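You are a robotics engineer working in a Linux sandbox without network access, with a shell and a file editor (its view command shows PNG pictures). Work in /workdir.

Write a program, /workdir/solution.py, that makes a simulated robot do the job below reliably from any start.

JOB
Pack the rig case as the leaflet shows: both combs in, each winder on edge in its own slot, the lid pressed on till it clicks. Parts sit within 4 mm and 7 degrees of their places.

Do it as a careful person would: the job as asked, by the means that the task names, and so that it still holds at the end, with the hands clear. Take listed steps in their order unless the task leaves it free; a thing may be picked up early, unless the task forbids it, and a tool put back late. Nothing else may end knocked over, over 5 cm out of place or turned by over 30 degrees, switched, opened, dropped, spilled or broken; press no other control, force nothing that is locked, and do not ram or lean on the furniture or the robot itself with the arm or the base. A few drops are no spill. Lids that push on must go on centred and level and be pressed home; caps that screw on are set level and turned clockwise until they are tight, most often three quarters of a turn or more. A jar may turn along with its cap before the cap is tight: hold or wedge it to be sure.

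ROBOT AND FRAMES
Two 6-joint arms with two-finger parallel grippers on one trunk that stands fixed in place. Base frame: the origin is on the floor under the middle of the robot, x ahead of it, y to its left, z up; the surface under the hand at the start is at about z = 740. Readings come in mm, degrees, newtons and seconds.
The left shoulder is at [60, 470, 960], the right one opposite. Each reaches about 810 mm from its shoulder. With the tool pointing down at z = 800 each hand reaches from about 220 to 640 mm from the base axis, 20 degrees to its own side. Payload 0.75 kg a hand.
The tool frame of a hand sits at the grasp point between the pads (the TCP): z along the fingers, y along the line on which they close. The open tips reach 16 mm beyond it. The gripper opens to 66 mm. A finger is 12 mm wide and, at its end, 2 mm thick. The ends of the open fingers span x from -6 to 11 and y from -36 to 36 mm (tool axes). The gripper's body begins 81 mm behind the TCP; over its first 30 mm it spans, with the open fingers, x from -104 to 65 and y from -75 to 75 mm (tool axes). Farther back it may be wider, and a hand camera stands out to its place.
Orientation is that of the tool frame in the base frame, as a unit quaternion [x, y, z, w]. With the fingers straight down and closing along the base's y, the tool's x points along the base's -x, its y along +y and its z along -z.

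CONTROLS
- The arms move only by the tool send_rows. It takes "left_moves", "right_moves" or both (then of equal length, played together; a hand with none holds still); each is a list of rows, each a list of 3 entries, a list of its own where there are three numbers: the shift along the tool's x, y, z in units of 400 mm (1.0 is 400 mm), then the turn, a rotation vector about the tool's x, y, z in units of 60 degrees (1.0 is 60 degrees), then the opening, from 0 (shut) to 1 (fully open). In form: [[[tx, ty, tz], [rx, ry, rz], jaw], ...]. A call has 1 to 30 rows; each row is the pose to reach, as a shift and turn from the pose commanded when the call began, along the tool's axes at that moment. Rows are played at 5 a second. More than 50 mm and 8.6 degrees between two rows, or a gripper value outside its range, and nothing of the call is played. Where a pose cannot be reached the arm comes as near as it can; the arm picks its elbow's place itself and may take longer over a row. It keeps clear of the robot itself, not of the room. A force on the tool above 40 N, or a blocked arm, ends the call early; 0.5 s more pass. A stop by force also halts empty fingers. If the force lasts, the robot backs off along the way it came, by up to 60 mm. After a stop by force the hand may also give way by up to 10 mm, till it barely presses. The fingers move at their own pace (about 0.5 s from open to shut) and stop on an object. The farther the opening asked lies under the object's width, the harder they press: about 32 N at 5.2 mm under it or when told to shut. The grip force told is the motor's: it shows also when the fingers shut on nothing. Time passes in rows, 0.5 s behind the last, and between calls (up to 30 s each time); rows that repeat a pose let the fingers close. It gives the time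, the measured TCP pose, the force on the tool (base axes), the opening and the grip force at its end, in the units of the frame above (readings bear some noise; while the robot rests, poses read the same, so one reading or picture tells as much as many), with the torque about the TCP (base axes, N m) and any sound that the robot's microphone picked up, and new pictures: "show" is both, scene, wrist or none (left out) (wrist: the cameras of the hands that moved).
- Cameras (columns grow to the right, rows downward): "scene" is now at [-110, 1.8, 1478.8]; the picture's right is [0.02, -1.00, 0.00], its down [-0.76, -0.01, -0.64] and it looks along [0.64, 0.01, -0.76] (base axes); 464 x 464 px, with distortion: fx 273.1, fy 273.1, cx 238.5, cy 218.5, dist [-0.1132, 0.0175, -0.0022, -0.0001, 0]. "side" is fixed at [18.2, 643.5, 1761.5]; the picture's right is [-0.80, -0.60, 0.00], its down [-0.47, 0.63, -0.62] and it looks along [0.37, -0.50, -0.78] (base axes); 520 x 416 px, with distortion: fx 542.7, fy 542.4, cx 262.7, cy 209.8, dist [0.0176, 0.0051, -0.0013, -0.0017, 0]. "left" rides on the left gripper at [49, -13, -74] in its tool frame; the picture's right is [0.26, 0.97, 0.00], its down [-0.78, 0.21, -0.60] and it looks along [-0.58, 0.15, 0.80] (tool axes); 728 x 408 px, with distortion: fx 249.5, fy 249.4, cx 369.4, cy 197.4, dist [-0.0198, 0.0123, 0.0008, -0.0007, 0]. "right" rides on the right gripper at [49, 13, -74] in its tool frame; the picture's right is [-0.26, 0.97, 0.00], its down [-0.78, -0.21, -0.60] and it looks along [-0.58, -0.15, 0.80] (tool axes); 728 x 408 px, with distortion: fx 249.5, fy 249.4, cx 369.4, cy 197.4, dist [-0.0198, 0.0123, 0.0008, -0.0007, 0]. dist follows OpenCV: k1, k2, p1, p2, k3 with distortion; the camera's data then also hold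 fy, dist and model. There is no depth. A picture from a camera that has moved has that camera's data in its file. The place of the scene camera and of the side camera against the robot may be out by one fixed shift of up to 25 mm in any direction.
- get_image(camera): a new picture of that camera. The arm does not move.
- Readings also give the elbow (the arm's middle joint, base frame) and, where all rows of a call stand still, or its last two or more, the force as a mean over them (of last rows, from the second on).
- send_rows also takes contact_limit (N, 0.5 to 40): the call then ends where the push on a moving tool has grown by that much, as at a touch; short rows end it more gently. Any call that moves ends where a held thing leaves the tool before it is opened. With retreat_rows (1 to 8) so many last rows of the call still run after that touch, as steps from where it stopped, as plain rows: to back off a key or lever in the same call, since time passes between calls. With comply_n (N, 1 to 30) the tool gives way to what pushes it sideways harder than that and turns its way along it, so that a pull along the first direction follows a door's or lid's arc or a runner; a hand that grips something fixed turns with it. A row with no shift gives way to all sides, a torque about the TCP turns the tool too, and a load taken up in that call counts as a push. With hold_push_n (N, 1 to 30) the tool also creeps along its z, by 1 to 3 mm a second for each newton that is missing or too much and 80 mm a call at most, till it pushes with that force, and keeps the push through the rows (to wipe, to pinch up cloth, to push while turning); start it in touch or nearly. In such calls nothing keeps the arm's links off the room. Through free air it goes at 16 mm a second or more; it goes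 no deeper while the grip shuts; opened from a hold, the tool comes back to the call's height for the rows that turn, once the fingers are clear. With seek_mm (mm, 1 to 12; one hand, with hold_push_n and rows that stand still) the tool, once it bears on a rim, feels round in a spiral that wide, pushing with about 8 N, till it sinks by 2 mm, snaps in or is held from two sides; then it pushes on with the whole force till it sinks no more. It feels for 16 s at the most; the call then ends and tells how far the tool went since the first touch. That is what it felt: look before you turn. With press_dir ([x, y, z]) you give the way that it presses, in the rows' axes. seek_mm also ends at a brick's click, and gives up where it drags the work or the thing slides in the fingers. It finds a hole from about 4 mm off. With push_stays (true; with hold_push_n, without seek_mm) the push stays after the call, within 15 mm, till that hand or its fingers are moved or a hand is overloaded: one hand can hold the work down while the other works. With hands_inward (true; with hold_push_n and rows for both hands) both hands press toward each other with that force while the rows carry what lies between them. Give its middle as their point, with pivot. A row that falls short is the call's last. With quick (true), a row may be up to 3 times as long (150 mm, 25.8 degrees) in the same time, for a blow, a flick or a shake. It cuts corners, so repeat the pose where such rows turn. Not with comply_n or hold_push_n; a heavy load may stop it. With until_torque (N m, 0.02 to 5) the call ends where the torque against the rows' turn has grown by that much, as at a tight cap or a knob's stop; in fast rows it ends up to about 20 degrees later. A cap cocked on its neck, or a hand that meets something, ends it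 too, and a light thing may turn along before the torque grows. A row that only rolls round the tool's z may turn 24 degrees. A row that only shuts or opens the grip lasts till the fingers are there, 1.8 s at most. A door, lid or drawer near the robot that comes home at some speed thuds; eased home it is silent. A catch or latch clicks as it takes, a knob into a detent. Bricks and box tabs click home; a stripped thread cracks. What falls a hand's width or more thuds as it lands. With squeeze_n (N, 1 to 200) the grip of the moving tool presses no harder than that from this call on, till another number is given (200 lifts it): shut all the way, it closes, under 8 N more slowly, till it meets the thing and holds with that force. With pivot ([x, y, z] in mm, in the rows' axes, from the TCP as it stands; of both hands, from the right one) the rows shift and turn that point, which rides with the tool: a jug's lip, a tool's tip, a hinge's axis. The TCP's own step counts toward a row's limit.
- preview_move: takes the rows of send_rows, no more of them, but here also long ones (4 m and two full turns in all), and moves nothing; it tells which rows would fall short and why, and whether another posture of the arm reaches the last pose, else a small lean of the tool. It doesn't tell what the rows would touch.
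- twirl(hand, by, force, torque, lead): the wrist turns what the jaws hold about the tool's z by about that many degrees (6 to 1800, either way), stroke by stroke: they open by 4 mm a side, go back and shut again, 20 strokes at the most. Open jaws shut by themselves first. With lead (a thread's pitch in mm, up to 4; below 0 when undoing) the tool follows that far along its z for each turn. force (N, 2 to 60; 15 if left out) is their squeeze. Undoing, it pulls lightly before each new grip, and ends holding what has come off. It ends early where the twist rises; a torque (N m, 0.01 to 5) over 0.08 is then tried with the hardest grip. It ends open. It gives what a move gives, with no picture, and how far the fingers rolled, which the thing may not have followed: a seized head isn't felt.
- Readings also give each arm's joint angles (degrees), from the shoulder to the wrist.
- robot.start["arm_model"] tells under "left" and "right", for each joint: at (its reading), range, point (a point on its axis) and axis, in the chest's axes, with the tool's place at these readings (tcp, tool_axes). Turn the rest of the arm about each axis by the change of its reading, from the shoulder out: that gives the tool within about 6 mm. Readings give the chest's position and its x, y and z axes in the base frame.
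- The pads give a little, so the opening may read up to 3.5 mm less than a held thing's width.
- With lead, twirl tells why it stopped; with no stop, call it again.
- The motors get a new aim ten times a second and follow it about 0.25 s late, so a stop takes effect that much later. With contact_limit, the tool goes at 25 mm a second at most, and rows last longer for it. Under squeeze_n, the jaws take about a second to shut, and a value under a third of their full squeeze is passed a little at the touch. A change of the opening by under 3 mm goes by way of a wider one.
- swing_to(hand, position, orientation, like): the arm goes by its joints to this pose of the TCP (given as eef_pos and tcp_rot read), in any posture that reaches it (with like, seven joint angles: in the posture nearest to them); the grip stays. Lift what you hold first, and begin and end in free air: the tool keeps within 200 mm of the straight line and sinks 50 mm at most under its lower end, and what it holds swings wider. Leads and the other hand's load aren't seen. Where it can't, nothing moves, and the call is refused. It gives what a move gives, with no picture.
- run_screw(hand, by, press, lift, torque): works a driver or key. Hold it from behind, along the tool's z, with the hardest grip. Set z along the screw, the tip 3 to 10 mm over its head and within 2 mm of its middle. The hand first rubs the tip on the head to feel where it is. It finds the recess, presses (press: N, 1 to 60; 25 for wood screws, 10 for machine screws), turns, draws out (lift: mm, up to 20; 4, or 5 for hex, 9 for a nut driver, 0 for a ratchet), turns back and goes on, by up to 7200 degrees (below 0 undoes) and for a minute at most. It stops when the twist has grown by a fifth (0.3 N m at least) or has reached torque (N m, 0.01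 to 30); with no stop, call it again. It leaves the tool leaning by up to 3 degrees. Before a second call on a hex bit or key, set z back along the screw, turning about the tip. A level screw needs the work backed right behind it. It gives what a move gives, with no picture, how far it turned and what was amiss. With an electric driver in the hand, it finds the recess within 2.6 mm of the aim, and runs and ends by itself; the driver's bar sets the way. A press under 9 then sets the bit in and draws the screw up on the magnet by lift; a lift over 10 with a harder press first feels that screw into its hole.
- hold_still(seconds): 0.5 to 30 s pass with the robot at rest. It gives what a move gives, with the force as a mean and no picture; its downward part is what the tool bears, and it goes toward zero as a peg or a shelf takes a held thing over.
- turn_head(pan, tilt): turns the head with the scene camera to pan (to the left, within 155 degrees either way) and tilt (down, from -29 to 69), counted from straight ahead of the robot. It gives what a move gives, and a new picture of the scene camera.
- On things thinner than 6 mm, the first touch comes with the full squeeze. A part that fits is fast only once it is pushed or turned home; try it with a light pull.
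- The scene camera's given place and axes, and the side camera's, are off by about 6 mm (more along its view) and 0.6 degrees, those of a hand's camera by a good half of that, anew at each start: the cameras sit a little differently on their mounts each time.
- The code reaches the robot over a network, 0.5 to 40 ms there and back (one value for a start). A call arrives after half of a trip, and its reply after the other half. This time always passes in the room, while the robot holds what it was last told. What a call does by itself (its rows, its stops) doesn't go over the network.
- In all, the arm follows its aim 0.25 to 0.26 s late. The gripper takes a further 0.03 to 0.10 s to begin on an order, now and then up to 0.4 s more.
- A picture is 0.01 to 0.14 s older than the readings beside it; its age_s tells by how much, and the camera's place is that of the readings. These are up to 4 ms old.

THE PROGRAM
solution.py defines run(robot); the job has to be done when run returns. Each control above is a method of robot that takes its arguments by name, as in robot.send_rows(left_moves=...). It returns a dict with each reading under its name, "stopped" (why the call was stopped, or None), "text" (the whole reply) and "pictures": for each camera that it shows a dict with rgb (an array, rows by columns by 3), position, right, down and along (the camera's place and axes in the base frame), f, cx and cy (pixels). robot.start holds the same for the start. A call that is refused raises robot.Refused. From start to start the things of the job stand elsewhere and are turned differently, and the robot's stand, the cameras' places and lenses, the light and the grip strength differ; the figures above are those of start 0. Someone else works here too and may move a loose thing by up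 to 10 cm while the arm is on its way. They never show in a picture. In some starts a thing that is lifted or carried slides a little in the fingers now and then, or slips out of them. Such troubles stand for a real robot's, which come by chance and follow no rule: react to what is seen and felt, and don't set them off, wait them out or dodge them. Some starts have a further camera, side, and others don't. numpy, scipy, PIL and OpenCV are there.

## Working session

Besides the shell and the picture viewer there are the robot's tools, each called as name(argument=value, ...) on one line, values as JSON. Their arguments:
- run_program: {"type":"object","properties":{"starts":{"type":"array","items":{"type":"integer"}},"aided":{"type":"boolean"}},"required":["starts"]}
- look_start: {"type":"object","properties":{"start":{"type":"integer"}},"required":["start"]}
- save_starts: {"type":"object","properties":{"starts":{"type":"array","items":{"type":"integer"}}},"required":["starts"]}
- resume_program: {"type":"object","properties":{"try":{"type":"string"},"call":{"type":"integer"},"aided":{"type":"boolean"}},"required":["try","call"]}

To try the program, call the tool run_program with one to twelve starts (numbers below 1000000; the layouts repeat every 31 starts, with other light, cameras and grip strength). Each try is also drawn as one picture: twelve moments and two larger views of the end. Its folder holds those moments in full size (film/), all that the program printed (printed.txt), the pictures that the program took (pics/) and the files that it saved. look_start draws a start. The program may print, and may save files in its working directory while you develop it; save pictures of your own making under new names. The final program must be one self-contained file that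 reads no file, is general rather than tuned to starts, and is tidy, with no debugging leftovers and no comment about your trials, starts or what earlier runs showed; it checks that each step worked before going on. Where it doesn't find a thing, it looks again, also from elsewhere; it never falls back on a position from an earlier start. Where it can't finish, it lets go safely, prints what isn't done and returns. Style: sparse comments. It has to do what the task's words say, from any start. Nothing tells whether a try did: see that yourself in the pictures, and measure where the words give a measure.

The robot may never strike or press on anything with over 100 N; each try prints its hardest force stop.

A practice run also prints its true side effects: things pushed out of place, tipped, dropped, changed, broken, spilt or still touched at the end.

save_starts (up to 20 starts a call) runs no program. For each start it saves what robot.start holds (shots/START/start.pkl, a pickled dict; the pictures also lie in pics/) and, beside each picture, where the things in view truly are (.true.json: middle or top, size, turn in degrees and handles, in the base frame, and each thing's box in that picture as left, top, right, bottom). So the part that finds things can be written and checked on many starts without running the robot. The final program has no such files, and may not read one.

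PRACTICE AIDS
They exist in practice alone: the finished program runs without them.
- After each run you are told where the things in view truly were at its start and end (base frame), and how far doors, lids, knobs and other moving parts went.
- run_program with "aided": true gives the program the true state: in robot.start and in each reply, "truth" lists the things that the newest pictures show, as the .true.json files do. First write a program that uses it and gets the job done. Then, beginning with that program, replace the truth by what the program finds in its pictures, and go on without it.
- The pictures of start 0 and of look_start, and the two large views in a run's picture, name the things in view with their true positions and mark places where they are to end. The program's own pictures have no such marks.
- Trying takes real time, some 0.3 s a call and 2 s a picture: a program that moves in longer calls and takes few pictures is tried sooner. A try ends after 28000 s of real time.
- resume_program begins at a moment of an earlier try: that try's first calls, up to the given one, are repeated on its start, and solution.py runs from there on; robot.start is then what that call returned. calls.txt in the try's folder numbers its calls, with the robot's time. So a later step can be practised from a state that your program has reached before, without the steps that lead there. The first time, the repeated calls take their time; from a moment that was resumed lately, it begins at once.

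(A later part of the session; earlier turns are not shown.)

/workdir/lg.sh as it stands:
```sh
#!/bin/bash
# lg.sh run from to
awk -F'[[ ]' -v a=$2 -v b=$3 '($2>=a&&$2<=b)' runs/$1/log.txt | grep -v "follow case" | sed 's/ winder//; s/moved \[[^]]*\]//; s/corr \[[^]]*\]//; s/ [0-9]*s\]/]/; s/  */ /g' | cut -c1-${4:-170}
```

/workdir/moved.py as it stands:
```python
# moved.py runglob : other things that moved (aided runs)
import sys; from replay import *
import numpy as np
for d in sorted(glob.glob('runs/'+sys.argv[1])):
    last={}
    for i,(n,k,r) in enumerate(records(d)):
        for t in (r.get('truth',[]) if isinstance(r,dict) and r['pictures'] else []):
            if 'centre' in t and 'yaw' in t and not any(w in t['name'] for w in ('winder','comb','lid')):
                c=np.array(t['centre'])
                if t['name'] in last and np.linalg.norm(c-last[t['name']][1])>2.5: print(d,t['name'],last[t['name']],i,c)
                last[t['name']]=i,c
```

View /workdir/runs/018_start14/film.png

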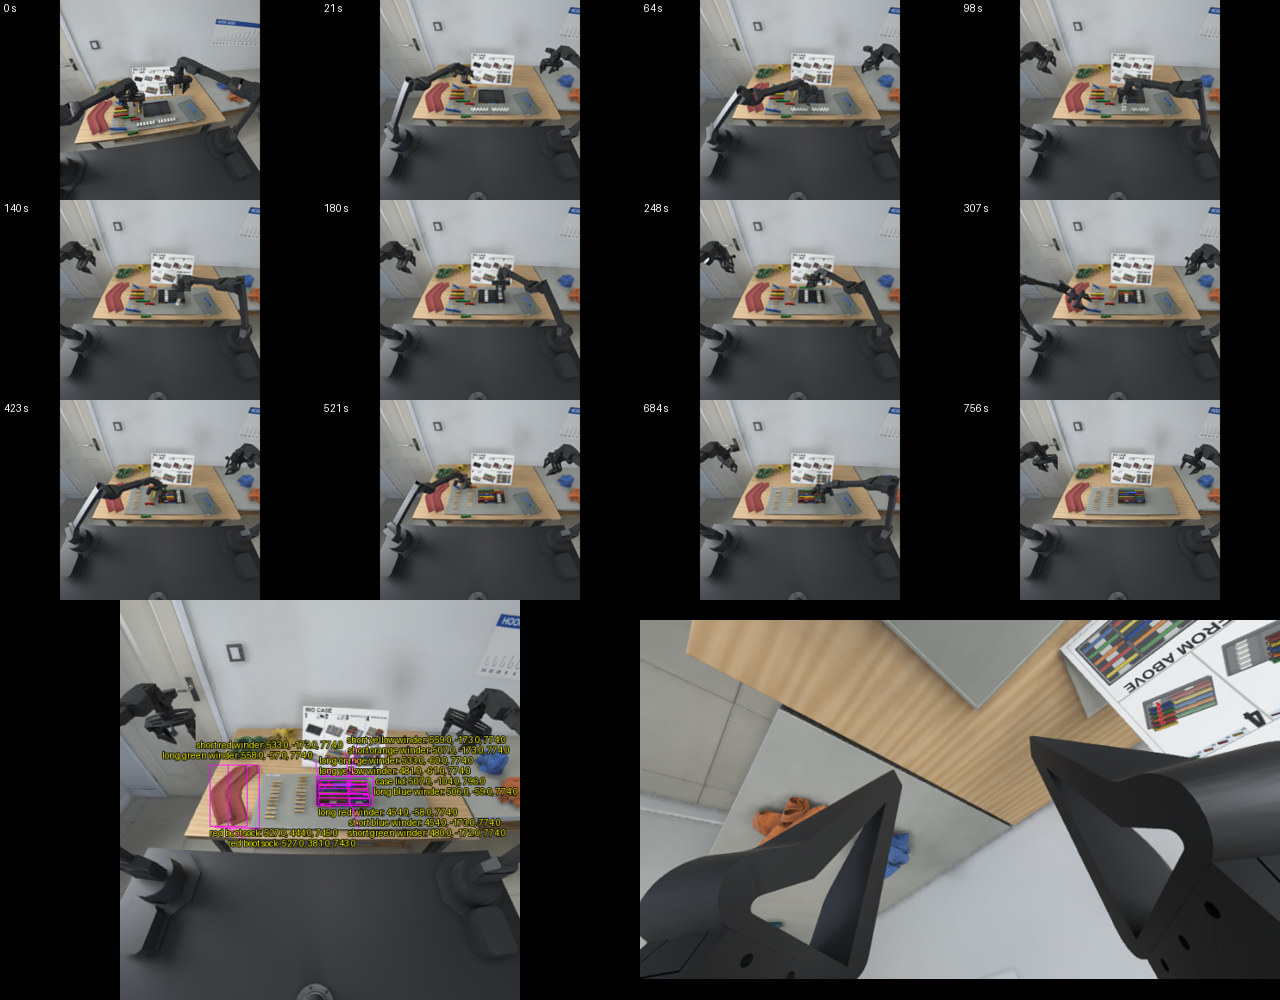

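```bash
cd /workdir && cp -r src src_018 && cat src/b_vision.py src/d_kit.py
```

```text
# ---------------------------------------------------------------- edge fitting

PAINTS = {
    'none': (90, 90, 90), 'table': (175, 140, 100), 'board': (118, 122, 118), 'line': (190, 192, 188),
    'block': (175, 142, 95), 'case': (48, 49, 53), 'rib': (105, 107, 112), 'comb': (205, 205, 200),
    'mat': (84, 85, 89), 'pane': (62, 76, 76), 'paper': (210, 210, 210), 'red': (170, 38, 42), 'orange': (220, 112, 40),
    'yellow': (205, 172, 38), 'green': (48, 128, 58), 'blue': (34, 76, 168),
}
HUES = {'red': (8, 45, .35), 'orange': (48, 71, .52), 'yellow': (75, 108, .4),
        'green': (115, 190, .25), 'blue': (205, 260, .25)}
PAINT = {name: i for i, name in enumerate(PAINTS)}
OPPONENT = np.array([[1 / 3, 1, .5], [1 / 3, -1, .5], [1 / 3, 0, -1]], np.float32)
SIDE_SHADE = -0.45


def features(rgb):
    """Log brightness, red against green, yellow against blue."""
    return np.log(np.asarray(rgb, np.float32) + 12) @ OPPONENT


LOOKS = features(list(PAINTS.values()))


def colour_masks(looks, slack=0):
    """Which pixels show each colour, given their features relative to grey; with slack, also under glare."""
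    hue, purity = np.arctan2(looks[..., 2], looks[..., 1]) / DEG % 360, norm(looks[..., 1:])
    return {colour: (hue > a - 10 * slack) & (hue < b + 10 * slack) & (purity > least * (1 - .55 * slack))
            for colour, (a, b, least) in HUES.items()}


def box(x, y, z, paint):
    return [min(x), min(y), min(z), max(x), max(y), max(z), PAINT[paint]]


class Shape:
    """A rigid set of boxes with points strewn along their edges."""

    def __init__(self, boxes, step=1.5):
        boxes = np.array(boxes, float)
        self.lo, self.hi, self.paint = boxes[:, :3], boxes[:, 3:6], boxes[:, 6].astype(int)
        self.extent, self.panes = np.array([self.lo.min(0), self.hi.max(0)]), self.paint == PAINT['pane']
        rows = []
        for i, size in enumerate(self.hi - self.lo):
            if self.paint[i] == PAINT['table']:
                continue
            for axis, a, b in itertools.product(range(3), (0, 1), (0, 1)):
                pitch = step if size[axis] < 300 else 2 * step
                n = int(round(size[axis] / pitch))
                part = np.tile(np.r_[np.roll([0., a, b], axis), axis, i, pitch, len(rows)], (n, 1))
                part[:, axis] = (np.arange(n) + .5) / max(n, 1)
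                rows.append(part)
        rows = np.vstack(rows)
        fraction, owner = rows[:, :3], rows[:, 4].astype(int)
        self.points = self.lo[owner] + fraction * (self.hi - self.lo)[owner]
        self.along = np.eye(3)[rows[:, 3].astype(int)]
        self.faces = (2 * fraction - 1) * (1 - self.along)
        self.step, self.edge = rows[:, 5], rows[:, 6].astype(int)


def slabs(origin, rays, lo, hi):
    step = 1 / np.where(abs(rays) < 1e-7, 1e-7, rays).astype(np.float32).T[:, :, None]
    a = (lo - origin).astype(np.float32).T[:, None] * step
    b = (hi - origin).astype(np.float32).T[:, None] * step
    enter = np.minimum(a, b)
    near, far = enter.max(0), np.maximum(a, b).min(0)
    return np.where((near <= far) & (far > 0), near, np.inf), enter


def cast(origin, rays, bodies):
    """What each ray meets first among (shape, pose) pairs: distance, paint, body, how far the face looks up."""
    depth, upward = np.full(len(rays), np.inf), np.ones(len(rays))
    paint, owner = np.zeros(len(rays), int), np.full(len(rays), -1)
    for k, (shape, T) in enumerate(bodies):
        o, d = apply(inv(T), origin), rays @ T[:3, :3]
        i = np.flatnonzero(slabs(o, d, shape.extent[:1], shape.extent[1:])[0][:, 0] < depth)
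        if not len(i):
            continue
        near, enter = slabs(o, d[i], shape.lo, shape.hi)
        near[:, shape.panes] = np.inf
        rows, first = np.arange(len(i)), near.argmin(1)
        closer = near[rows, first] < depth[i]
        i, rows, first = i[closer], rows[closer], first[closer]
        depth[i], paint[i], owner[i] = near[rows, first], shape.paint[first], k
        axis = enter[:, rows, first].argmax(0)
        upward[i] = -np.sign(d[i, axis]) * T[2, axis]
    return depth, paint, owner, upward


def panes_crossed(origin, rays, depth, bodies):
    """How many see-through faces tint each ray; the walls of a shell show from its inside only."""
    count = np.zeros(len(rays))
    for shape, T in bodies:
        if shape.panes.any():
            d, lo, hi = rays @ T[:3, :3], shape.lo[shape.panes], shape.hi[shape.panes]
            outward = d[:, :2] @ (lo + hi).T[:2] >= 0
            count += (outward & (slabs(apply(inv(T), origin), d, lo, hi)[0] < depth[:, None])).sum(1)
    return count


class Edges:
    """Model points with their edge direction and the change of colour across the edge; at folds it may go either way."""

    def __init__(self, points, along, change, variance=1.5, folds=False):
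        self.points, self.along, self.change, self.variance, self.folds = points, along, change, variance, folds
        weight = change * [0.25, 1, 1]
        self.weight = (weight / np.maximum((weight * change).sum(1), 1e-6)[:, None]).astype(np.float32)

    def __len__(self):
        return len(self.points)

    def moved(self, T):
        return Edges(apply(T, self.points), self.along @ T[:3, :3].T, self.change, self.variance, self.folds)


class Fit:
    def __init__(self, motion, cov, matched=0, shown=0):
        self.motion, self.cov, self.matched, self.shown = motion, cov, matched, shown
        self.share = matched / max(shown, 1)
        self.evidence = matched * self.share ** 2
        self.info, self.pull = np.zeros((6, 6)), np.zeros(6)


class View:
    """One picture with its lens, its camera's pose and the pixels that are not hidden."""

    def __init__(self, picture, reach=480., spacing=4.):
        self.reach, self.spacing = reach, spacing
        self.rgb = np.asarray(picture['rgb'], np.float32)
        self.features = features(cv2.GaussianBlur(self.rgb, (0, 0), 0.7))
        self.focal = np.array([picture['f'], picture.get('fy', picture['f'])])
        self.centre = np.array([picture['cx'], picture['cy']])
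        self.dist = np.array(picture.get('dist', np.zeros(5)), float)
        u, _, vt = np.linalg.svd(np.c_[picture['right'], picture['down'], picture['along']])
        self.pose = pose(picture['position'], u @ vt)
        self.clear = np.zeros(self.rgb.shape[:2], np.uint8)
        self.clear[2:-2, 2:-2] = 1
        looks = self.features[::4, ::4].reshape(-1, 3)
        dull = looks[(norm(looks[:, 1:]) < .22) & (looks[:, 0] > 4.4) & (looks[:, 0] < 5.45)]
        self.features[..., 1:] -= np.median(np.vstack([dull, np.zeros((200, 3))]), 0)[1:].astype(np.float32)

    def project(self, points):
        c = apply(inv(self.pose), points)
        x, y = np.moveaxis(c[..., :2] / np.maximum(c[..., 2:], 1.), -1, 0)
        k1, k2, p1, p2, k3 = self.dist
        r = np.minimum(x * x + y * y, 4)
        gain = 1 + r * (k1 + r * (k2 + r * k3))
        a, b = np.clip(x, -2, 2), np.clip(y, -2, 2)
        bent = [x * gain + 2 * p1 * a * b + p2 * (r + 2 * a * a), y * gain + p1 * (r + 2 * b * b) + 2 * p2 * a * b]
        return np.stack(bent, -1) * self.focal + self.centre

    def rays(self, pixels):
        flat = (np.asarray(pixels, float).reshape(-1, 1, 2) - self.centre) / self.focal
        xy = cv2.undistortPoints(flat, np.eye(3), self.dist)[:, 0]
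        return unit(np.c_[xy, np.ones(len(xy))]) @ self.pose[:3, :3].T

    def on_level(self, pixels, z):
        rays, eye = self.rays(pixels), self.pose[:3, 3]
        return eye + rays * ((z - eye[2]) / np.minimum(rays[:, 2], -1e-3))[:, None]

    def shows(self, pixels):
        h, w = self.clear.shape
        return self.clear[np.clip(pixels[..., 1] + .5, 0, h - 1).astype(int),
                          np.clip(pixels[..., 0] + .5, 0, w - 1).astype(int)] > 0

    def sees(self, points):
        return self.shows(self.project(points)) & ((points - self.pose[:3, 3]) @ self.pose[:3, 2] > 10)

    def hide(self, corners, margin=2):
        """Masks the convex body with these corners."""
        depth = (corners - self.pose[:3, 3]) @ self.pose[:3, 2] - 4
        cuts = [corners[i] + (corners[j] - corners[i]) * depth[i] / (depth[i] - depth[j])
                for i in np.flatnonzero(depth > 0) for j in np.flatnonzero(depth <= 0)]
        if depth.max() > 0:
            hull = cv2.convexHull(np.round(self.project(np.vstack([corners[depth > 0]] + cuts))).astype(np.int32))
            cv2.fillConvexPoly(self.clear, hull, 0)
            cv2.polylines(self.clear, [hull], True, 0, 2 * margin + 1)

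    def across(self, points, along):
        """Pixels, unit normals in the picture and pixels per mm along the edge."""
        pixels = self.project(points)
        tangent = self.project(points + along * .5) - pixels
        return pixels, unit(tangent)[:, ::-1] * [1, -1], 2 * norm(tangent)

    def edges(self, bodies, others, spacing):
        """The edges of the (shape, pose) pairs that should show among the others."""
        eye, found = self.pose[:3, 3], []
        for shape, T in bodies:
            toward, points = apply(inv(T), eye) - shape.points, apply(T, shape.points)
            i = ((shape.faces * toward).max(1) > 0) & (norm(toward) < self.reach) & self.sees(points)
            points, along = points[i], shape.along[i] @ T[:3, :3].T
            pixels, normals, scale = self.across(points, along)
            keep = np.diff(np.cumsum(scale * shape.step[i]) // spacing, prepend=0) > 0
            edge = shape.edge[i][keep]
            found.append([a[keep] for a in (points, along, pixels, normals)] + [np.bincount(edge)[edge]])
        points, along, pixels, normals, in_line = (np.concatenate(a) for a in zip(*found))
        if not len(points):
            return Edges(points, along, points)
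        rays = self.rays(np.vstack([pixels - .6 * normals, pixels + .6 * normals]))
        depth, paint, owner, upward = (a.reshape(2, -1) for a in cast(eye, rays, [*bodies, *others]))
        look = LOOKS[paint].astype(float)
        look[..., 0] += SIDE_SHADE * (1 - np.clip(upward, 0, 1)) * (paint != PAINT['case'])
        own, other = (panes_crossed(eye, rays, depth.ravel(), group).reshape(2, -1) for group in (bodies, others))
        look += (1 - .55 ** (own + other))[..., None] * (LOOKS[PAINT['pane']] - look)
        change = look[1] - look[0]
        off = depth - norm(points - eye)
        slack = 1.5 + .015 * norm(points - eye)
        solid = ((owner < len(bodies)) & (abs(off) < slack)).any(0) & (norm(change) > .25)
        keep = (solid | (own[0] != own[1]) & (norm(change) > .09)) & (off.min(0) > -slack)
        folds = (paint[0] == paint[1]) & (paint[0] >= PAINT['red'])
        return Edges(points[keep], along[keep], change[keep], 1 + .07 * in_line[keep], folds[keep, None])

    @staticmethod
    def strip(image, pixels, normals, offsets):
        at = (pixels[:, None] + offsets[..., None] * normals[:, None]).astype(np.float32)
        return cv2.remap(image, at, None, cv2.INTER_LINEAR, borderMode=cv2.BORDER_REPLICATE), at

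    def responses(self, edges, pixels, normals, reach):
        """How much each place across each edge looks like that edge, 0 to 1."""
        strip, at = self.strip(self.features, pixels, normals, np.arange(-reach - 1.5, reach + 2)[None])
        step = strip[:, 3:] - strip[:, :-3]
        response = np.einsum('ntc,nc->nt', step, edges.weight)
        response = np.maximum(response, -.7 * response * edges.folds)
        scale = np.array([.5, 1, 1], np.float32)
        agree = response * norm(edges.change * scale)[:, None] / (norm(step * scale) + .01)
        shown = self.shows(at)
        response = np.tanh(np.maximum(response - .06, 0) * 2.2) * np.clip(agree * 2 - .5, 0, 1)
        return response, shown[:, 3:] & shown[:, :-3]

    def sharpen(self, pixels, normals, offsets):
        """The steepest place of the colour step near each offset, to a fraction of a pixel."""
        grid = np.arange(-3, 3.1, .5)
        strip = self.strip(self.rgb, pixels, normals, offsets[:, None] + grid)[0]
        slope = np.einsum('ntc,nc->nt', strip[:, 2:] - strip[:, :-2], strip[:, 9] - strip[:, 3])
        slope = np.maximum(slope - .45 * slope[:, 2:-2].max(1, keepdims=True), 1e-6)
        return offsets + slope @ grid[1:-1] / slope.sum(1)

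    def linearise(self, edges, motion, pivot):
        points = apply(motion, edges.points)
        pixels, normals, _ = self.across(points, edges.along @ motion[:3, :3].T)
        shift = ((self.project(points + .1 * np.eye(3)[:, None]) - pixels) * normals).sum(-1).T * 10
        return pixels, normals, np.c_[shift, np.cross(points - apply(motion, pivot), shift)]

    def search(self, edges, pivot, cov):
        """The twist about the pivot that lays the most edges on their like; an annealed random search."""
        pixels, normals, J = self.linearise(edges, np.eye(4), pivot)
        root = np.linalg.cholesky(cov)
        _, sizes, axes = np.linalg.svd(J @ root / np.sqrt(len(J)), full_matrices=False)
        root = root @ axes.T
        A = (J @ root).T.astype(np.float32)
        reach = int(np.clip(3 * np.percentile(norm(A.T), 90), 6, 110))
        response, shown = self.responses(edges, pixels, normals, reach)
        response = np.where(shown, response, 0).astype(np.float32)
        base = np.arange(len(J)) * (2 * reach + 1)
        random = np.random.default_rng(0)
        z = np.vstack([np.zeros(6), random.normal(size=(2000, 6)) * random.uniform(.4, 1.5, (2000, 1))])
        width = np.clip(.3 * sizes[1], 1.5, 9)
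        while True:
            size = 2 * int(round(width * .75)) + 1
            soft = ndimage.uniform_filter1d(ndimage.maximum_filter1d(response, size), size)
            soft = np.where(shown, soft, np.maximum(soft, .25))
            soft[:, [0, -1]] = .1
            at = np.clip(z.astype(np.float32) @ A + (reach + .5), 0, 2 * reach).astype(np.int32)
            score = soft.ravel()[at + base].mean(1) - (z * z).sum(1) * max(.003, .5 / len(J))
            best = z[np.argsort(-score)[:30]]
            if width <= 1.5:
                return root @ best[0]
            jitter = random.normal(size=(750, 6)) * np.minimum(.5, .45 * width / np.maximum(sizes, 1e-6))
            z = np.vstack([best, np.repeat(best, 25, 0) + jitter])
            width *= .7

    def match(self, edges, pixels, normals, width):
        reach = int(2 * width + 1)
        response, shown = self.responses(edges, pixels, normals, reach)
        grid = np.arange(-reach, reach + 1)
        peaks = response * shown * (response >= ndimage.maximum_filter1d(response, 3))
        peaks[:, [0, -1]] = 0
        k = (peaks * np.exp(-.5 * (grid / (1.3 * width)) ** 2)).argmax(1)
        strength = peaks[np.arange(len(k)), k]
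        return self.sharpen(pixels, normals, grid[k]), np.where(strength > .15, strength, 0), shown[:, reach]

    def fit(self, edges_at, pivot, cov, wide=True):
        """The rigid motion of a model, with prior `cov` about `pivot`, that matches the picture.

        edges_at(motion) gives the model's visible edges after such a motion."""
        twist, prior = np.zeros(6), np.linalg.inv(cov)

        def motion():
            return nudged(pose(pivot), twist) @ pose(-pivot)

        if wide:
            edges = edges_at(motion())
            if len(edges) >= 8:
                twist = self.search(edges, pivot, cov)
        for widths in ((5, 3), (2, 1.4, 1.2)) if wide else ((2.5, 1.6, 1.2),):
            edges, start = edges_at(motion()), motion()
            if len(edges) < 8:
                return Fit(np.eye(4), cov)
            for width in widths:
                pixels, normals, J = self.linearise(edges, motion() @ inv(start), apply(start, pivot))
                offset, strength, shown = self.match(edges, pixels, normals, width)
                step = np.zeros(6)
                for _ in range(4):
                    weight = strength / (1 + ((offset - J @ step) / (.7 * width)) ** 2) ** 2 / edges.variance
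                    info = J.T @ (J * weight[:, None])
                    step = np.linalg.solve(info + prior, J.T @ (weight * offset) - prior @ twist)
                twist = np.r_[twist[:3] + step[:3], rotvec(rot(step[3:]) @ rot(twist[3:]))]
        good = (strength > 0) & (abs(offset - J @ step) < 1.3)
        result = Fit(motion(), np.linalg.inv(info + prior), good.sum(), (shown | good).sum())
        result.info, result.pull = info, (info + prior) @ twist
        result.edges, result.good = edges, good
        return result

    def locate(self, bodies, others, cov, wide=True):
        """Corrects the camera's pose against bodies that stand still."""
        guess = self.pose

        def edges_at(motion):
            self.pose = inv(motion) @ guess
            edges = self.edges(bodies, others, 1.75 * self.spacing)
            self.pose = guess
            return edges.moved(motion)

        result = self.fit(edges_at, guess[:3, 3], cov, wide)
        result.pose = inv(result.motion) @ guess
        return result

    def track(self, body, others, cov, wide=True):
        """Corrects a body's pose."""
        shape, T = body
        result = self.fit(lambda motion: self.edges([(shape, motion @ T)], others, self.spacing), T[:3, 3], cov, wide)
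        result.pose = result.motion @ T
        return result

    def slide(self, thing, T, others):
        """How far along its length a coloured bar lies from T, and the length in mm that still does not agree."""
        lo, hi, eye = thing.patch[0], thing.patch[-1], self.pose[:3, 3]
        origin, marks = apply(inv(T), eye), np.arange(-hi[0] - 30, hi[0] + 30)
        points = apply(T, np.outer(marks, EX) + np.clip(origin, lo + 3.5, hi - 3.5) * [0, 1, 1])
        rays, pixels = unit(points - eye), self.project(points)
        depth, paint, _, _ = cast(eye, rays, others)
        behind = depth - norm(points - eye)
        telling = self.sees(points) & (behind > 0) & (paint != PAINT[thing.colour])
        uncluttered = (paint > PAINT['table']) | (behind < 45)
        looks = cv2.remap(self.features, pixels[None].astype(np.float32), None, cv2.INTER_LINEAR)[0]
        offsets = np.outer(np.arange(-30, 30.1, .5), EX)
        covered = np.isfinite(slabs(origin, rays @ T[:3, :3], lo + offsets, hi + offsets)[0])
        surely, maybe = (colour_masks(looks, slack)[thing.colour][:, None] for slack in (0, 1))
        wrong = np.where(covered, ~maybe, surely & uncluttered[:, None])[telling].sum(0)
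        best = np.argmin(wrong + .3 * norm(offsets))
        return offsets[best], wrong[best]


# ---------------------------------------------------------------- the kit

COLOURS = ('red', 'orange', 'yellow', 'green', 'blue')
TABLE_HEIGHT = 740.
TABLE_EDGE = -225.
BOARD_THICKNESS = 12.
BAY = {'long': 45.65, 'short': -68.85}
SLOT_PITCH = 26.
CASE_FLOOR, CASE_FLANGE, CASE_RIM = 4., 18., 24.
COMB_BASE = 3.
PLAY = np.array([1.3, 1.4, .15, .08 * DEG, .08 * DEG, .6 * DEG])
RIMS = {'comb': (20, 12), 'long': (17, 14), 'short': (14,), 'lid': (6,)}
SHEET = Shape([box((0, 2), (-210, 210), (0, 297), 'paper')], 2.)
SHEET_LEAN = pose(4 * EZ) @ turn(EY, 29)
STRIPES = {'long': (-134, -61), 'short': (-187, -143)}
FIRST_STRIPE, STRIPE_PITCH = 35., 15.4


def board_shape():
    """The board with its racks and stops; its origin lies under the middle of the case."""
    boxes = [box((TABLE_EDGE, 700), (-650, 750), (-40, -BOARD_THICKNESS), 'table'),
             box((-185, 135), (-390, 390), (-.4, 0), 'board'),
             box((-184.9, 134.9), (-389.9, 389.9), (-BOARD_THICKNESS, -.4), 'block')]
    for s in SIDES:
        boxes += [box((-25 + s * 155.3, -25 + s * 154.1), (-385.3, 385.3), (-.1, .02), 'line'),
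                  box((-180.3, 130.3), (s * 385.3, s * 384.1), (-.1, .02), 'line'),
                  box((-44.8, 44.8), (s * 116.6, s * 124.5), (0, 7.7), 'block')]
        boxes += [box((s * 73.5, s * 81.4), (y - 19.9, y + 19.9), (0, 7.7), 'block') for y in (-80, 80)]
        boxes += [box((x + 46 * k + s * 6.2, x + 46 * k + s * 13.7), (y - 21.8, y + 21.8), (0, 7.7), 'block')
                  for k in range(5) for x, y in ((-125, 312.5), (-91, 190.2))]
    return Shape(boxes)


def case_shape():
    boxes = [box((-70, 70), (-113, 113), (0, CASE_FLOOR), 'mat'), box((-71, 71), (-25, -22), (0, 20), 'case')]
    for s in SIDES:
        boxes += [box((s * 72.3, s * 70), (-115.2, 115.2), (0, CASE_RIM), 'case'),
                  box((-72.3, 72.3), (s * 115.2, s * 113), (0, CASE_RIM), 'case'),
                  box((s * 76.45, s * 71), (-119.5, 119.5), (15, 17.7), 'case'),
                  box((-76.45, 76.45), (s * 119.5, s * 114), (15, 17.7), 'case')]
        boxes += [box((s * 70, s * 64.05), (y + t * 15.5, y + t * 18.5), (1, 15.9), 'rib')
                  for t in SIDES for y in BAY.values()]
    return Shape(boxes)


def winder_shape(half, colour):
    rails = [box((-half, half), (-4.45, 4.45), (s * 15, s * 6.8), colour) for s in SIDES]
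    return Shape(rails + [box((3.3 - half, half - 3.3), (-4.45, 4.45), (-6.8, 6.8), colour)], 1.)


def comb_shape():
    ends = [-69.4] + [k * SLOT_PITCH + s * 5.55 for k in range(-2, 3) for s in SIDES] + [69.4]
    teeth = [box(ends[i:i + 2], (-14.85, 14.85), (-5.6, 8.2), 'comb') for i in range(0, 12, 2)]
    return Shape(teeth + [box((-69.4, 69.4), (-14.85, 14.85), (-8.5, -5.6), 'comb')], 1.)


def lid_shape():
    boxes = [box((s * 43.9, s * 34.7), (-4.5, 4.5), (-1.5, 15.5), 'blue') for s in SIDES]
    boxes += [box((-44.5, 44.5), (-5.75, 5.75), (15.5, 23.2), 'blue'),
              box((-119.8, 119.8), (-76.5, 76.5), (-25, -1.5), 'pane')]
    for s in SIDES:
        boxes += [box((-117.3, 117.3), (s * 74.05, s * 74), (-25, -5), 'pane'),
                  box((s * 117.35, s * 117.3), (-74, 74), (-25, -5), 'pane')]
    return Shape(boxes, 1.)


def leaflet_shape():
    """Steps that cover the leaning leaflet; the origin is the middle of its foot."""
    return Shape([box((12 * k, 200), (-212, 212), (0, 24 * (k + 1)), 'paper') for k in range(11)], 50.)


class Thing:
    """A loose part: x runs along it, z is up when it stands as it is packed."""

    def __init__(self, kind, colour):
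        self.kind, self.colour = kind, colour
        self.winder = kind in BAY
        self.name = f'{kind} {colour} winder' if self.winder else kind
        if self.winder:
            self.shape = winder_shape(64.64 if kind == 'long' else 41.2, colour)
        else:
            self.shape = {'comb': comb_shape, 'lid': lid_shape, 'case': case_shape}[kind]()
        self.half = -self.shape.extent[0]
        self.handle = self.shape.hi[2] if kind == 'lid' else self.half
        self.hull = lattice(*self.shape.extent, (8, 12, 50))
        painted = self.shape.paint == PAINT[colour]
        self.patch = lattice(self.shape.lo[painted].min(0), self.shape.hi[painted].max(0))
        self.pose = self.base = self.seat = None
        self.packed = False

    @property
    def body(self):
        return self.shape, self.pose

    @property
    def home(self):
        return self.base.pose @ self.seat if self.base else np.eye(4)

    @property
    def foot(self):
        return apply(self.pose, -self.half[2] * np.sign(self.pose[2, 2]) * EZ)

    def face(self, up=EZ):
        """Which long face looks most toward `up`, in quarter turns about x from the top."""
        return int(np.argmax([(self.pose @ turn(EX, 90 * k))[:3, 2] @ up for k in range(4)]))

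    def likes(self, T):
        """The poses in which the part looks as it does at T."""
        turns = [np.eye(4), turn(EZ, 180)] + [turn(EX, 180), turn(EY, 180)] * self.winder
        return T @ np.array(turns)

    def hinders(self, comb):
        """Whether this part lies in a loose comb or in its place."""
        if comb.packed or self.packed or self.pose is None:
            return False
        zones = [(comb.home, (5, 5, 25))] + [(comb.pose, 1)] * (comb.pose is not None)
        return any((abs(apply(inv(T) @ self.pose, self.hull)) < comb.half + margin).all(1).any() for T, margin in zones)

    def check_seat(self):
        """Notes and tells whether the part was last seen in its place."""
        self.packed = False
        if self.pose is not None and self.base.packed:
            self.pose = min(self.likes(self.pose), key=lambda like: apart(like, self.home)[1])
            mm, degrees = ([2.6, 3.6, 3.5], 4.5) if self.winder else (2.5, 2)
            self.packed = norm(gap(self.home, self.pose)[:3] / mm) < 1 and apart(self.pose, self.home)[1] < degrees
        return self.packed


class Terrain:
    """A height map of bodies, one cell a millimetre."""

    CORNER, CELLS = np.array([-320, -620]), np.array([760, 1240])

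    def __init__(self, bodies):
        heights = np.full(self.CELLS, -BOARD_THICKNESS, np.float32)
        boxes = [apply(T, lattice(lo, hi)) for shape, T in bodies for lo, hi in zip(shape.lo, shape.hi)]
        for corners in sorted(boxes, key=lambda c: c[:, 2].max()):
            hull = cv2.convexHull(np.round(corners[:, :2] - self.CORNER)[:, ::-1].astype(np.int32))
            cv2.fillConvexPoly(heights, hull, corners[:, 2].max())
        self.maps = {0: heights}

    def height(self, points, radius=0):
        if radius not in self.maps:
            self.maps[radius] = cv2.dilate(self.maps[0], disc(radius))
        cells = np.clip(points[..., :2] - self.CORNER + .5, 0, self.CELLS - 1).astype(int)
        return self.maps[radius][cells[..., 0], cells[..., 1]]

    def depth(self, points, radius, above=0.):
        """How deep the points reach into the terrain, were it wider by `radius` and higher by `above`."""
        return np.maximum((self.height(points, radius) + above - points[..., 2]).max(-1), 0)

    def crowding(self, tools, width):
        """A cost for each tool pose that grows as the hand comes close to things."""
        fingers, housing = apply(tools, finger_points(width)), apply(tools, HOUSING_POINTS)
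        return (4 * self.depth(fingers, 1) + .3 * np.minimum(self.depth(fingers, 4), 8)
                + 4 * self.depth(housing, 8, 6) + .15 * np.minimum(self.depth(housing, 16, 16), 20))
```

```bash
cd /workdir && cat src/g_find.py; python3 moved.py "018*" | tail -20
```

```text
# ---------------------------------------------------------------- finding things

def sight_board(view, bodies):
    """Matches a plan of the board to a picture laid flat; gives the board's pose and the match."""
    level, step, size = TABLE_HEIGHT + BOARD_THICKNESS, 6, 261
    origin = np.array([500., 0, level])
    ground = np.c_[(lattice((0, 0), (size - 1, size - 1), 1) - size // 2) * step, np.zeros(size * size)]
    flat = cv2.remap(view.features, view.project(ground + origin).reshape(size, size, 2).astype(np.float32), None,
                     cv2.INTER_LINEAR, borderMode=cv2.BORDER_REPLICATE)
    corner, eye = np.array([-210., -414, 0]), 5000 * EZ
    points = np.c_[lattice(corner[:2], (162, 414), step), np.zeros(63 * 139)]
    plan = LOOKS[cast(eye, unit(points - eye), bodies)[1]].reshape(63, 139, 3)
    gain, best = np.float32([1, 1.5, 1.5]), (-1, None)
    for yaw in range(-60, 61, 2):
        turned = cv2.warpAffine(flat.clip([3.5, -.1, -.1], [6, .3, .6]).astype(np.float32),
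                                cv2.getRotationMatrix2D((size // 2, size // 2), -yaw, 1), (size, size),
                                borderMode=cv2.BORDER_REPLICATE)
        _, match, _, (column, row) = cv2.minMaxLoc(cv2.matchTemplate(turned * gain, plan * gain, cv2.TM_CCOEFF_NORMED))
        if match > best[0]:
            best = match, pose(origin) @ turn(EZ, yaw) @ pose(ground[row * size + column] - corner)
    return best


class Chart:
    """A picture laid flat just above the board; for each paint a cell is unknown (0), without it (1) or with it (2)."""

    STEP, LEVEL = 2, 10.
    GRID = np.stack(np.meshgrid(np.arange(-320., 380, STEP), np.arange(-540., 580, STEP), LEVEL, indexing='ij'), -1)[:, :, 0]

    def __init__(self, view):
        self.view, self.eye = view, view.pose[:3, 3]
        pixels = view.project(self.GRID)
        clear = view.sees(self.GRID) & (unit(self.eye - self.GRID)[..., 2] > .5)
        looks = cv2.remap(view.features, pixels.astype(np.float32), None, cv2.INTER_LINEAR)
        x, y = self.GRID[..., 0], self.GRID[..., 1]
        board = (abs(x + 25) < 160) & (abs(y) < 390)
        bare = clear & board & ((abs(x) > 85) | (abs(y) > 130)) & (norm(looks[..., 1:]) < .25)
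        looks -= np.median(looks[bare], 0) if bare.sum() > 200 else LOOKS[PAINT['board']]
        masks = colour_masks(looks)
        known = clear & ~np.any(list(masks.values()), 0)
        pale, light = norm(looks[..., 1:]) < .18, np.where(clear, looks[..., 0], 1)
        masks['comb'] = pale & (light > .14) & (cv2.morphologyEx(light, cv2.MORPH_TOPHAT, np.ones((21, 21))) > .22)
        masks['paper'] = pale & ~board
        self.cells = {}
        for paint, mask in masks.items():
            mask = cv2.morphologyEx((mask & clear).astype(np.uint8), cv2.MORPH_OPEN, disc(1))
            mask = cv2.morphologyEx(mask, cv2.MORPH_CLOSE, disc(5 if paint == 'comb' else 3))
            self.cells[paint] = np.where(mask, 2, known).astype(np.uint8)

    def blobs(self, paint):
        count, labels, stats, _ = cv2.connectedComponentsWithStats(self.cells[paint] // 2)
        return [self.GRID[labels == k] for k in range(1, count) if stats[k, cv2.CC_STAT_AREA] > 60]

    def at_height(self, points, z):
        return self.eye + (points - self.eye) * (z - self.eye[2]) / np.minimum(points[..., 2:] - self.eye[2], -10)

    def outline(self, corners):
        return (self.at_height(corners, self.LEVEL) - self.GRID[0, 0])[:, :2] / self.STEP

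    def erase(self, paint, corners):
        hull = cv2.convexHull(np.round(self.outline(corners))[:, ::-1].astype(np.int32))
        cv2.polylines(self.cells[paint], [hull], True, 0, 3)
        cv2.fillConvexPoly(self.cells[paint], hull, 0)

    def tally(self, paint, corners):
        """Counts the cells of each kind in the rim around a convex body's outline, and within it."""
        outline = self.outline(corners)
        (top, left), (bottom, right) = np.maximum([outline.min(0) - 7, outline.max(0) + 9], 0).astype(int)
        window = self.cells[paint][top:bottom, left:right]
        if not window.size:
            return np.zeros((2, 3))
        zones = np.zeros(window.shape, np.uint8)
        hull = cv2.convexHull(((outline - (top, left))[:, ::-1] * 8).astype(np.int32))
        cv2.polylines(zones, [hull], True, 3, 13, shift=3)
        cv2.fillConvexPoly(zones, hull, 6, shift=3)
        return np.bincount((zones + window).ravel(), minlength=9).reshape(3, 3)[1:]


def overlap(charts, paint, corners):
    """How well a convex body's outlines agree with the patches of its paint, 0 to 1."""
    rim, within = sum(chart.tally(paint, corners) for chart in charts)
    return within[2] / (within @ [.03, 1, 1] + rim[2] + 10)


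def fit_outline(charts, paint, corners, T, scales):
    """Moves a convex body, by about `scales` (a twist), till its outlines agree best."""
    free = np.diag(scales)[np.flatnonzero(scales)]
    result = optimize.minimize(lambda z: .002 * z @ z - overlap(charts, paint, apply(nudged(T, z @ free), corners)),
                               np.zeros(len(free)), method='Nelder-Mead',
                               options=dict(initial_simplex=np.eye(len(free) + 1, len(free), -1), xatol=.1, fatol=.005))
    return -result.fun, nudged(T, result.x @ free)


def guesses(charts, thing, terrain):
    """The poses in which the part could have made the patches of its colour, by places, the likeliest first."""
    found, seeds = [], []
    for chart in charts:
        for blob in chart.blobs(thing.colour):
            _, sizes, axes = np.linalg.svd(blob - blob.mean(0), full_matrices=False)
            spare = sizes[0] * np.sqrt(3 / len(blob)) - thing.patch[:, 0].max()
            for middle in [blob.mean(0) + k * spare * axes[0] for k in (SIDES if spare > 35 else [0])]:
                if all(norm(middle - other) > 18 or abs(axes[0] @ axis) < .95 for other, axis in seeds):
                    seeds.append((middle, axes[0]))
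                    found += stances(charts, chart, thing, terrain, middle, axes[0])
    places, scales = [], np.r_[5, 5, 4, np.array([7, 7, 5]) * DEG]
    found.sort(key=lambda guess: -guess[0])
    while found and len(places) < 4:
        here = [guess for guess in found if apart(guess[1], found[0][1])[0] < 25]
        found = [guess for guess in found if apart(guess[1], here[0][1])[0] >= 25]
        firsts = {abs(T[2, 2]) > .5: (T, near) for _, T, near in reversed(here)}
        scores, poses = zip(*(fit_outline(near, thing.colour, thing.patch, T, scales) for T, near in firsts.values()))
        places.append((max(scores), poses))
    return [poses for score, poses in sorted(places, key=lambda place: -place[0]) if score > .35]


def stances(charts, chart, thing, terrain, middle, direction):
    around = middle + lattice((-30, -30, 0), (30, 30, 0))
    near = [other for other in charts if other is chart or other.tally(thing.colour, around)[1, 1:].sum() > 300]
    for roll in (0, 90) if thing.kind != 'lid' else (0,):
        T = turn(EZ, heading(direction)) @ turn(EX, roll)
        hull = apply(T, thing.hull)
        T[:3, 3] = chart.at_height(middle, np.median(terrain.height(middle + hull)) - hull[:, 2].min())
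        yield *fit_outline(near, thing.colour, thing.patch, T, [10, 10, 0, 0, 0, 10 * DEG]), near


def overview(cell):
    """Looks at the whole board with the head's camera; gives the chart and the base's pose as seen from there."""
    for arm in cell.arms:
        cell.park(arm)
    for pan, tilt in ((0, 48), (-25, 52), (25, 52), (0, 35)):
        view = View(cell.call(cell.robot.turn_head, pan=pan, tilt=tilt)['pictures']['scene'], 2000., 1.7)
        camera, fixed = view.pose, cell.bodies()[:2]
        view.pose = inv(sight_board(view, fixed)[1]) @ camera
        L = lever(view.pose[:3, 3])
        fit = view.locate(fixed, cell.bodies()[2:], L @ spread([8, 8, 12], [1, 1, 1.5]) @ L.T)
        if fit.share > .5 and fit.matched > 300:
            view.pose, board = fit.pose, camera @ inv(fit.pose)
            board = pose((*board[:2, 3], TABLE_HEIGHT + BOARD_THICKNESS)) @ turn(EZ, rotvec(board)[2] / DEG)
            return Chart(view), inv(board)
    raise Setback('the kit board is not in sight')


def find_leaflet(cell, chart):
    """Places the leaflet by its white sheet."""
    corners, found = apply(SHEET_LEAN, lattice(*SHEET.extent)), [(.6, None)]
    for blob in chart.blobs('paper'):
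        front = blob[blob[:, 0] <= np.percentile(blob[:, 0], 40)]
        foot = chart.at_height(np.r_[np.percentile(front[:, 0], 12), np.median(front, 0)[1:]], -BOARD_THICKNESS)
        found.append(fit_outline([chart], 'paper', corners, pose(foot), [20, 20, 0, 0, 0, 10 * DEG]))
    foot = max(found, key=lambda guess: guess[0])[1]
    if foot is None:
        raise Setback('the leaflet is not in sight')
    fit = chart.view.track((SHEET, foot @ SHEET_LEAN), cell.bodies(), spread([6, 6, .5], [.2, .5, 2], foot))
    cell.leaflet = leaflet_shape(), fit.pose @ inv(SHEET_LEAN)


def read_stripes(view, sheet):
    """The colours of the stripes in the leaflet's picture from above, nearest first; None if one is not clear."""
    order = {}
    for kind, (a, b) in STRIPES.items():
        stripes = lattice((0, a, -5), (0, b, 5), 1) + np.outer(FIRST_STRIPE + STRIPE_PITCH * np.arange(5), EZ)[:, None]
        pixels = view.project(apply(sheet, stripes))
        masks = colour_masks(1.5 * cv2.remap(view.features, pixels.astype(np.float32), None, cv2.INTER_LINEAR))
        votes = np.transpose([(masks[colour] & view.shows(pixels)).mean(1) for colour in COLOURS])
        order[kind] = [COLOURS[k] for k in votes.argmax(1)]
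        if len(set(order[kind])) < 5 or (votes.max(1) < .6 * votes.sum(1) + .02).any():
            return None
    return order


def read_leaflet(cell):
    sheet, spent = cell.leaflet[1] @ SHEET_LEAN, []
    panel = apply(sheet, (0, np.mean(list(STRIPES.values())), FIRST_STRIPE + 2 * STRIPE_PITCH))
    for distance in (230, 190, 270, 170):
        view = cell.inspect(panel, distance, cell.arms, spent, unit(EZ - sheet[:3, 0] * 2))
        spent.append(view.pose[:3, 3])
        order = read_stripes(view, view.track((SHEET, sheet), cell.bodies(), spread([6, 6, .5], [.2, .5, 2])).pose)
        note('leaflet %s' % order)
        if order:
            return order
    raise Setback('the leaflet cannot be read')


def closeness(view, thing, T):
    """About how many pixels a picture gives a millimetre of the part, less as more of it is hidden."""
    return view.sees(apply(T, thing.patch)).mean() ** 2 * view.focal[0] / norm(T[:3, 3] - view.pose[:3, 3])


def seen_closely(charts, thing, T):
    return any(closeness(chart.view, thing, T) > .6 for chart in charts)


def prove(cell, charts, thing, T):
    """Fits a guess to the edges in the closest pictures; gives how well it agrees (0 to 1), on how much, and the pose."""
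    charts = sorted(charts, key=lambda chart: -closeness(chart.view, thing, T))[:3]
    cov, matched, shown = spread([4, 3, 3], [2 if thing.kind == 'lid' else 9, 3, 2], T), 0, 10
    for chart in charts + charts[:1]:
        fit = chart.view.track((thing.shape, T), cell.bodies(thing), cov)
        matched, shown = matched + fit.matched, shown + fit.shown
        if fit.share > .5:
            T, cov = fit.pose, fit.cov + spread(.4, .4)
    return matched / shown * overlap(charts, thing.colour, apply(T, thing.patch)) ** .5, matched, T


def identify(cell, charts, thing, poses):
    """The best of these poses, if any is good; a comb's outline does not tell which way its teeth point."""
    poses = [T for T in poses if seen_closely(charts, thing, T)]
    score, _, T = max([(0, 0, None)] + [prove(cell, charts, thing, T) for T in poses], key=lambda proof: proof[0])
    if thing.kind == 'comb' and score > .2:
        score, _, T = max((prove(cell, charts, thing, T @ turn(EX, roll)) for roll in range(0, 360, 30)),
                          key=lambda proof: proof[0] ** 2 * proof[1])
    note('identify %s %.2f' % (thing.name, score))
    return T if score > (.55 if thing.winder else .45) else None


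def search(cell, charts, thing):
    """Looks for a part wherever its colour shows, and then all over the board."""
    terrain, visited = Terrain(cell.bodies(cell.lid)), []
    known = [apply(twin.pose, twin.patch) for twin in cell.things if twin.pose is not None and twin.colour == thing.colour]
    known.append(apply(cell.leaflet[1] @ SHEET_LEAN, lattice(*SHEET.extent)))
    for _ in range(14):
        for chart, corners in itertools.product(charts, known):
            chart.erase(thing.colour, corners)
        guessed = guesses(charts, thing, terrain)
        if visited or guessed and seen_closely(charts, thing, guessed[0][0]):
            thing.pose = identify(cell, charts, thing, sum(guessed, ()))
        places = [(poses[0][:3, 3], 2) for poses in guessed] + [(p, 1) for p in lattice((-150, -330, 0), (90, 330, 0), 240)]
        places = [p for p, looks in places if sum(norm(p - q) < 50 for q in visited) < looks]
        if thing.pose is not None or not places:
            return
        visited.append(places[0])
        with contextlib.suppress(Setback):
            charts.append(Chart(cell.inspect(places[0], 210, cell.arms, [chart.eye for chart in charts])))


def strike_missing(cell, chart, *sure):
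    """Forgets the loose parts that the chart shows not to be where they were; tells if there were any."""
    missing = []
    for thing in cell.things:
        if thing.pose is not None and not thing.packed and thing not in sure:
            _, without, painted = chart.tally(thing.colour, apply(thing.pose, thing.patch))[1]
            if without > 1.5 * painted + 30:
                note('missing %s %d %d' % (thing.name, without, painted))
                missing.append(thing)
                thing.pose = None
    return bool(missing)


def take_stock(cell, charts=None):
    """Finds the parts whose place is not known; larger ones first, as they hide smaller twins."""
    charts = charts or [overview(cell)[0]]
    strike_missing(cell, charts[0])
    for thing in sorted(cell.things, key=lambda thing: -thing.half[0]):
        if thing.pose is None:
            search(cell, charts, thing)
            thing.check_seat()


def audit(cell, things):
    """Looks at these parts, from several sides if need be; tells whether they all sit in their places."""
    spent, doubtful = [], list(things)
    for suspect in things:
        for distance in (170, 150, 190):
            if suspect in doubtful:
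                view = cell.inspect(suspect.home[:3, 3], distance, cell.arms, spent, unit(EZ - EX))
                spent = spent[-2:] + [view.pose[:3, 3]]
                cell.follow_case(view)
                doubtful = [t for t in doubtful if not (closeness(view, t, t.home) > .7 and cell.confirm(view, t))]
        if suspect in doubtful:
            if not cell.follow(view, suspect, spread([3, 3, 4], 4)):
                suspect.pose = None
            suspect.check_seat()
    return all(thing.packed for thing in things)
```

```bash
cd /workdir && grep -n "leaflet" runs/018_start*/log.txt | cut -c1-200; ./lg.sh 018_start14 30 110 | grep -v "^\[[0-9]*\] p " | head -70; ls runs/018_start14/pics | head -30
```

```text
runs/018_start13/log.txt:12:[26 44s]  leaflet {'long': ['red', 'yellow', 'blue', 'orange', 'green'], 'short': ['blue', 'green', 'orange', 'red', 'yellow']}
runs/018_start14/log.txt:12:[26 46s]  leaflet {'long': ['red', 'yellow', 'blue', 'orange', 'green'], 'short': ['blue', 'green', 'orange', 'red', 'yellow']}
runs/018_start15/log.txt:12:[26 44s]  leaflet {'long': ['red', 'yellow', 'blue', 'orange', 'green'], 'short': ['blue', 'green', 'orange', 'red', 'yellow']}
runs/018_start17/log.txt:12:[26 45s]  leaflet {'long': ['red', 'yellow', 'blue', 'orange', 'green'], 'short': ['blue', 'green', 'orange', 'red', 'yellow']}
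runs/018_start19/log.txt:12:[26 46s]  leaflet {'long': ['red', 'yellow', 'blue', 'orange', 'green'], 'short': ['blue', 'green', 'orange', 'red', 'yellow']}
runs/018_start21/log.txt:12:[26 46s]  leaflet {'long': ['red', 'yellow', 'blue', 'orange', 'green'], 'short': ['blue', 'green', 'orange', 'red', 'yellow']}
runs/018_start22/log.txt:12:[26 46s]  leaflet {'long': ['red', 'yellow', 'blue', 'orange', 'green'], 'short': ['blue', 'green', 'orange', 'red', 'yellow']}
runs/018_start30/log.txt:12:[26 44s]  leaflet {'long': ['red', 'yellow', 'blue', 'orange', 'green'], 'short': ['blue', 'green', 'orange', 'red', 'yellow']}
runs/018_start37/log.txt:12:[26 46s]  leaflet {'long': ['red', 'yellow', 'blue', 'orange', 'green'], 'short': ['blue', 'green', 'orange', 'red', 'yellow']}
[30] look right n 504 share 0.77 w 66.0
[30] identify comb 0.00
[33] look left n 455 share 0.77 w 66.0
[33] identify comb 0.71
[33] identify long red 0.55
[33] identify long orange 0.72
[33] identify long yellow 0.84
[33] identify long green 0.81
[33] identify long blue 0.84
[33] identify short red 0.75
[33] identify short orange 0.74
[33] identify short yellow 0.66
[33] identify short green 0.81
[33] identify short blue 0.80
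[33] PLAN comb at [-143.3 106.2 8.1] right home cost 1.2 face 0 pad [13. 0. 1.5] pitch 16.0 skew [0. 0. 0.] goal [0. 45.6 12.5] lean 0.0
[36] look right n 430 share 0.9 w 66.0
[36] follow comb True 187 0.76 est-true [-0. 0.4 0.2] yaw -0.1 tilt 0.2/0
[40] look right n 273 share 0.85 w 46.0
[40] follow comb True 277 0.88 est-true [-0. 0.1 -0.1] yaw -0.0 tilt 0.1/0
[42] grasp off [0.8 0.1 1.7 0.1 -0.4 0.1]
[45] look right n 297 share 0.86 w 29.2
[45] follow comb True 210 0.78 est-true [-0.4 -0.4 -0.3] yaw -0.0 tilt 0.8/0
[45] held [0. 0. -0.]
[49] look right n 406 share 0.86 w 29.2
[49] follow comb True 277 0.94 est-true [0.4 0.1 0.7] yaw -0.1 tilt 0.2/0
[50] aligned off [0.7 -0.4 33.6 0.2 -0.1 -0.2]
[51] look right n 365 share 0.88 w 29.2
[51] follow comb True 283 0.94 est-true [0.3 0. 0.5] yaw -0.2 tilt 0.2/0
[65] look right n 449 share 0.86 w 66.0
[65] follow comb True 263 0.99 est-true [0.3 0.1 0.4] yaw -0.2 tilt 0.4/0
[65] released off [0.3 0.4 -0.1 0.3 -0.1 -0.2]
[65] PLAN comb at [-143.1 -65.8 8.6] right home cost 1.2 face 0 pad [-13. 0. 1.5] pitch 16.0 skew [0. 0. 0.] goal [0.4 -69.4 12.5] lean 0.01
[67] look right n 524 share 0.91 w 66.0
[67] follow comb True 228 0.89 est-true [-0.1 -0. 0.6] yaw -0.0 tilt 0.3/0
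[71] look right n 257 share 0.81 w 46.0
[71] follow comb True 181 0.56 est-true [-0.2 -0.4 0.5] yaw -0.1 tilt 0.3/0
[72] grasp off [0.2 0.1 -0.3 0.3 0.2 0.2]
[75] look right n 352 share 0.92 w 29.2
[75] follow comb True 269 0.81 est-true [-0.3 -0.5 0.2] yaw -0.1 tilt 0.2/0
[75] held [-0. -0. -0.]
[76] STOPPED stopped in row 16 (right hand): the held thing left the tool; the commanded pose is now the measured one
[76] EXTRA stopped in row 16 (right hand) the held thing left the tool; the commanded pose is now the measured one
[76] SAY comb: slipped out of the fingers
[78] move right err [1.2 1. 17. 1.1 -1. -0.4] dq*10 [-0.6 -18.4 -1.2 2.8 5. 1.4] q [39. 31. 80. -13. 58. -121.]
[83] look right n 667 share 0.89 w 66.0
[83] identify comb 0.00
[85] look right n 546 share 0.81 w 66.0
[85] identify comb 0.69
[87] look right n 371 share 0.82 w 66.0
[87] confirm comb 271 0.93
[87] PLAN comb at [-50.5 -65. 28.7] right home cost 1.24 face 0 pad [-13. 0. 1.5] pitch 16.0 skew [0. 0. 0.] goal [0.3 -69.6 12.5] lean 0.01
[90] look right n 455 share 0.94 w 66.0
[90] follow comb True 161 0.63 est-true [-0.4 -0.9 0.1] yaw -1.4 tilt 13.3/13
[94] look right n 225 share 0.76 w 46.0
[94] follow comb True 242 0.67 est-true [-0.2 -1.1 -0.1] yaw -1.4 tilt 13.2/13
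[95] grasp off [-0. -0.7 -0.1 0.2 0. 0.3]
[98] look right n 258 share 0.92 w 29.0
[98] follow comb True 265 0.74 est-true [0.2 -0. -0.8] yaw -0.9 tilt 13.5/14
[98] held [-0. -0. -0.]
[100] look right n 128 share 0.78 w 29.0
[100] follow comb True 331 0.98 est-true [0.6 -1.2 0.2] yaw 0.2 tilt 0.5/0
[101] aligned off [0.4 -0.6 34.4 -0.1 -0.2 0.1]
[102] look right n 147 share 0.84 w 29.0
[102] follow comb True 333 0.99 est-true [0.7 -0.4 -0.4] yaw 0.1 tilt 0.3/0
000_left.json
000_left.png
000_right.json
000_right.png
000_scene.json
000_scene.png
000_side.json
000_side.png
003_scene.json
003_scene.png
005_left.json
005_left.png
008_left.json
008_left.png
010_left.json
010_left.png
013_left.json
013_left.png
016_left.json
016_left.png
020_right.json
020_right.png
022_right.json
022_right.png
025_right.json
025_right.png
027_right.json
027_right.png
030_right.json
030_right.png
```

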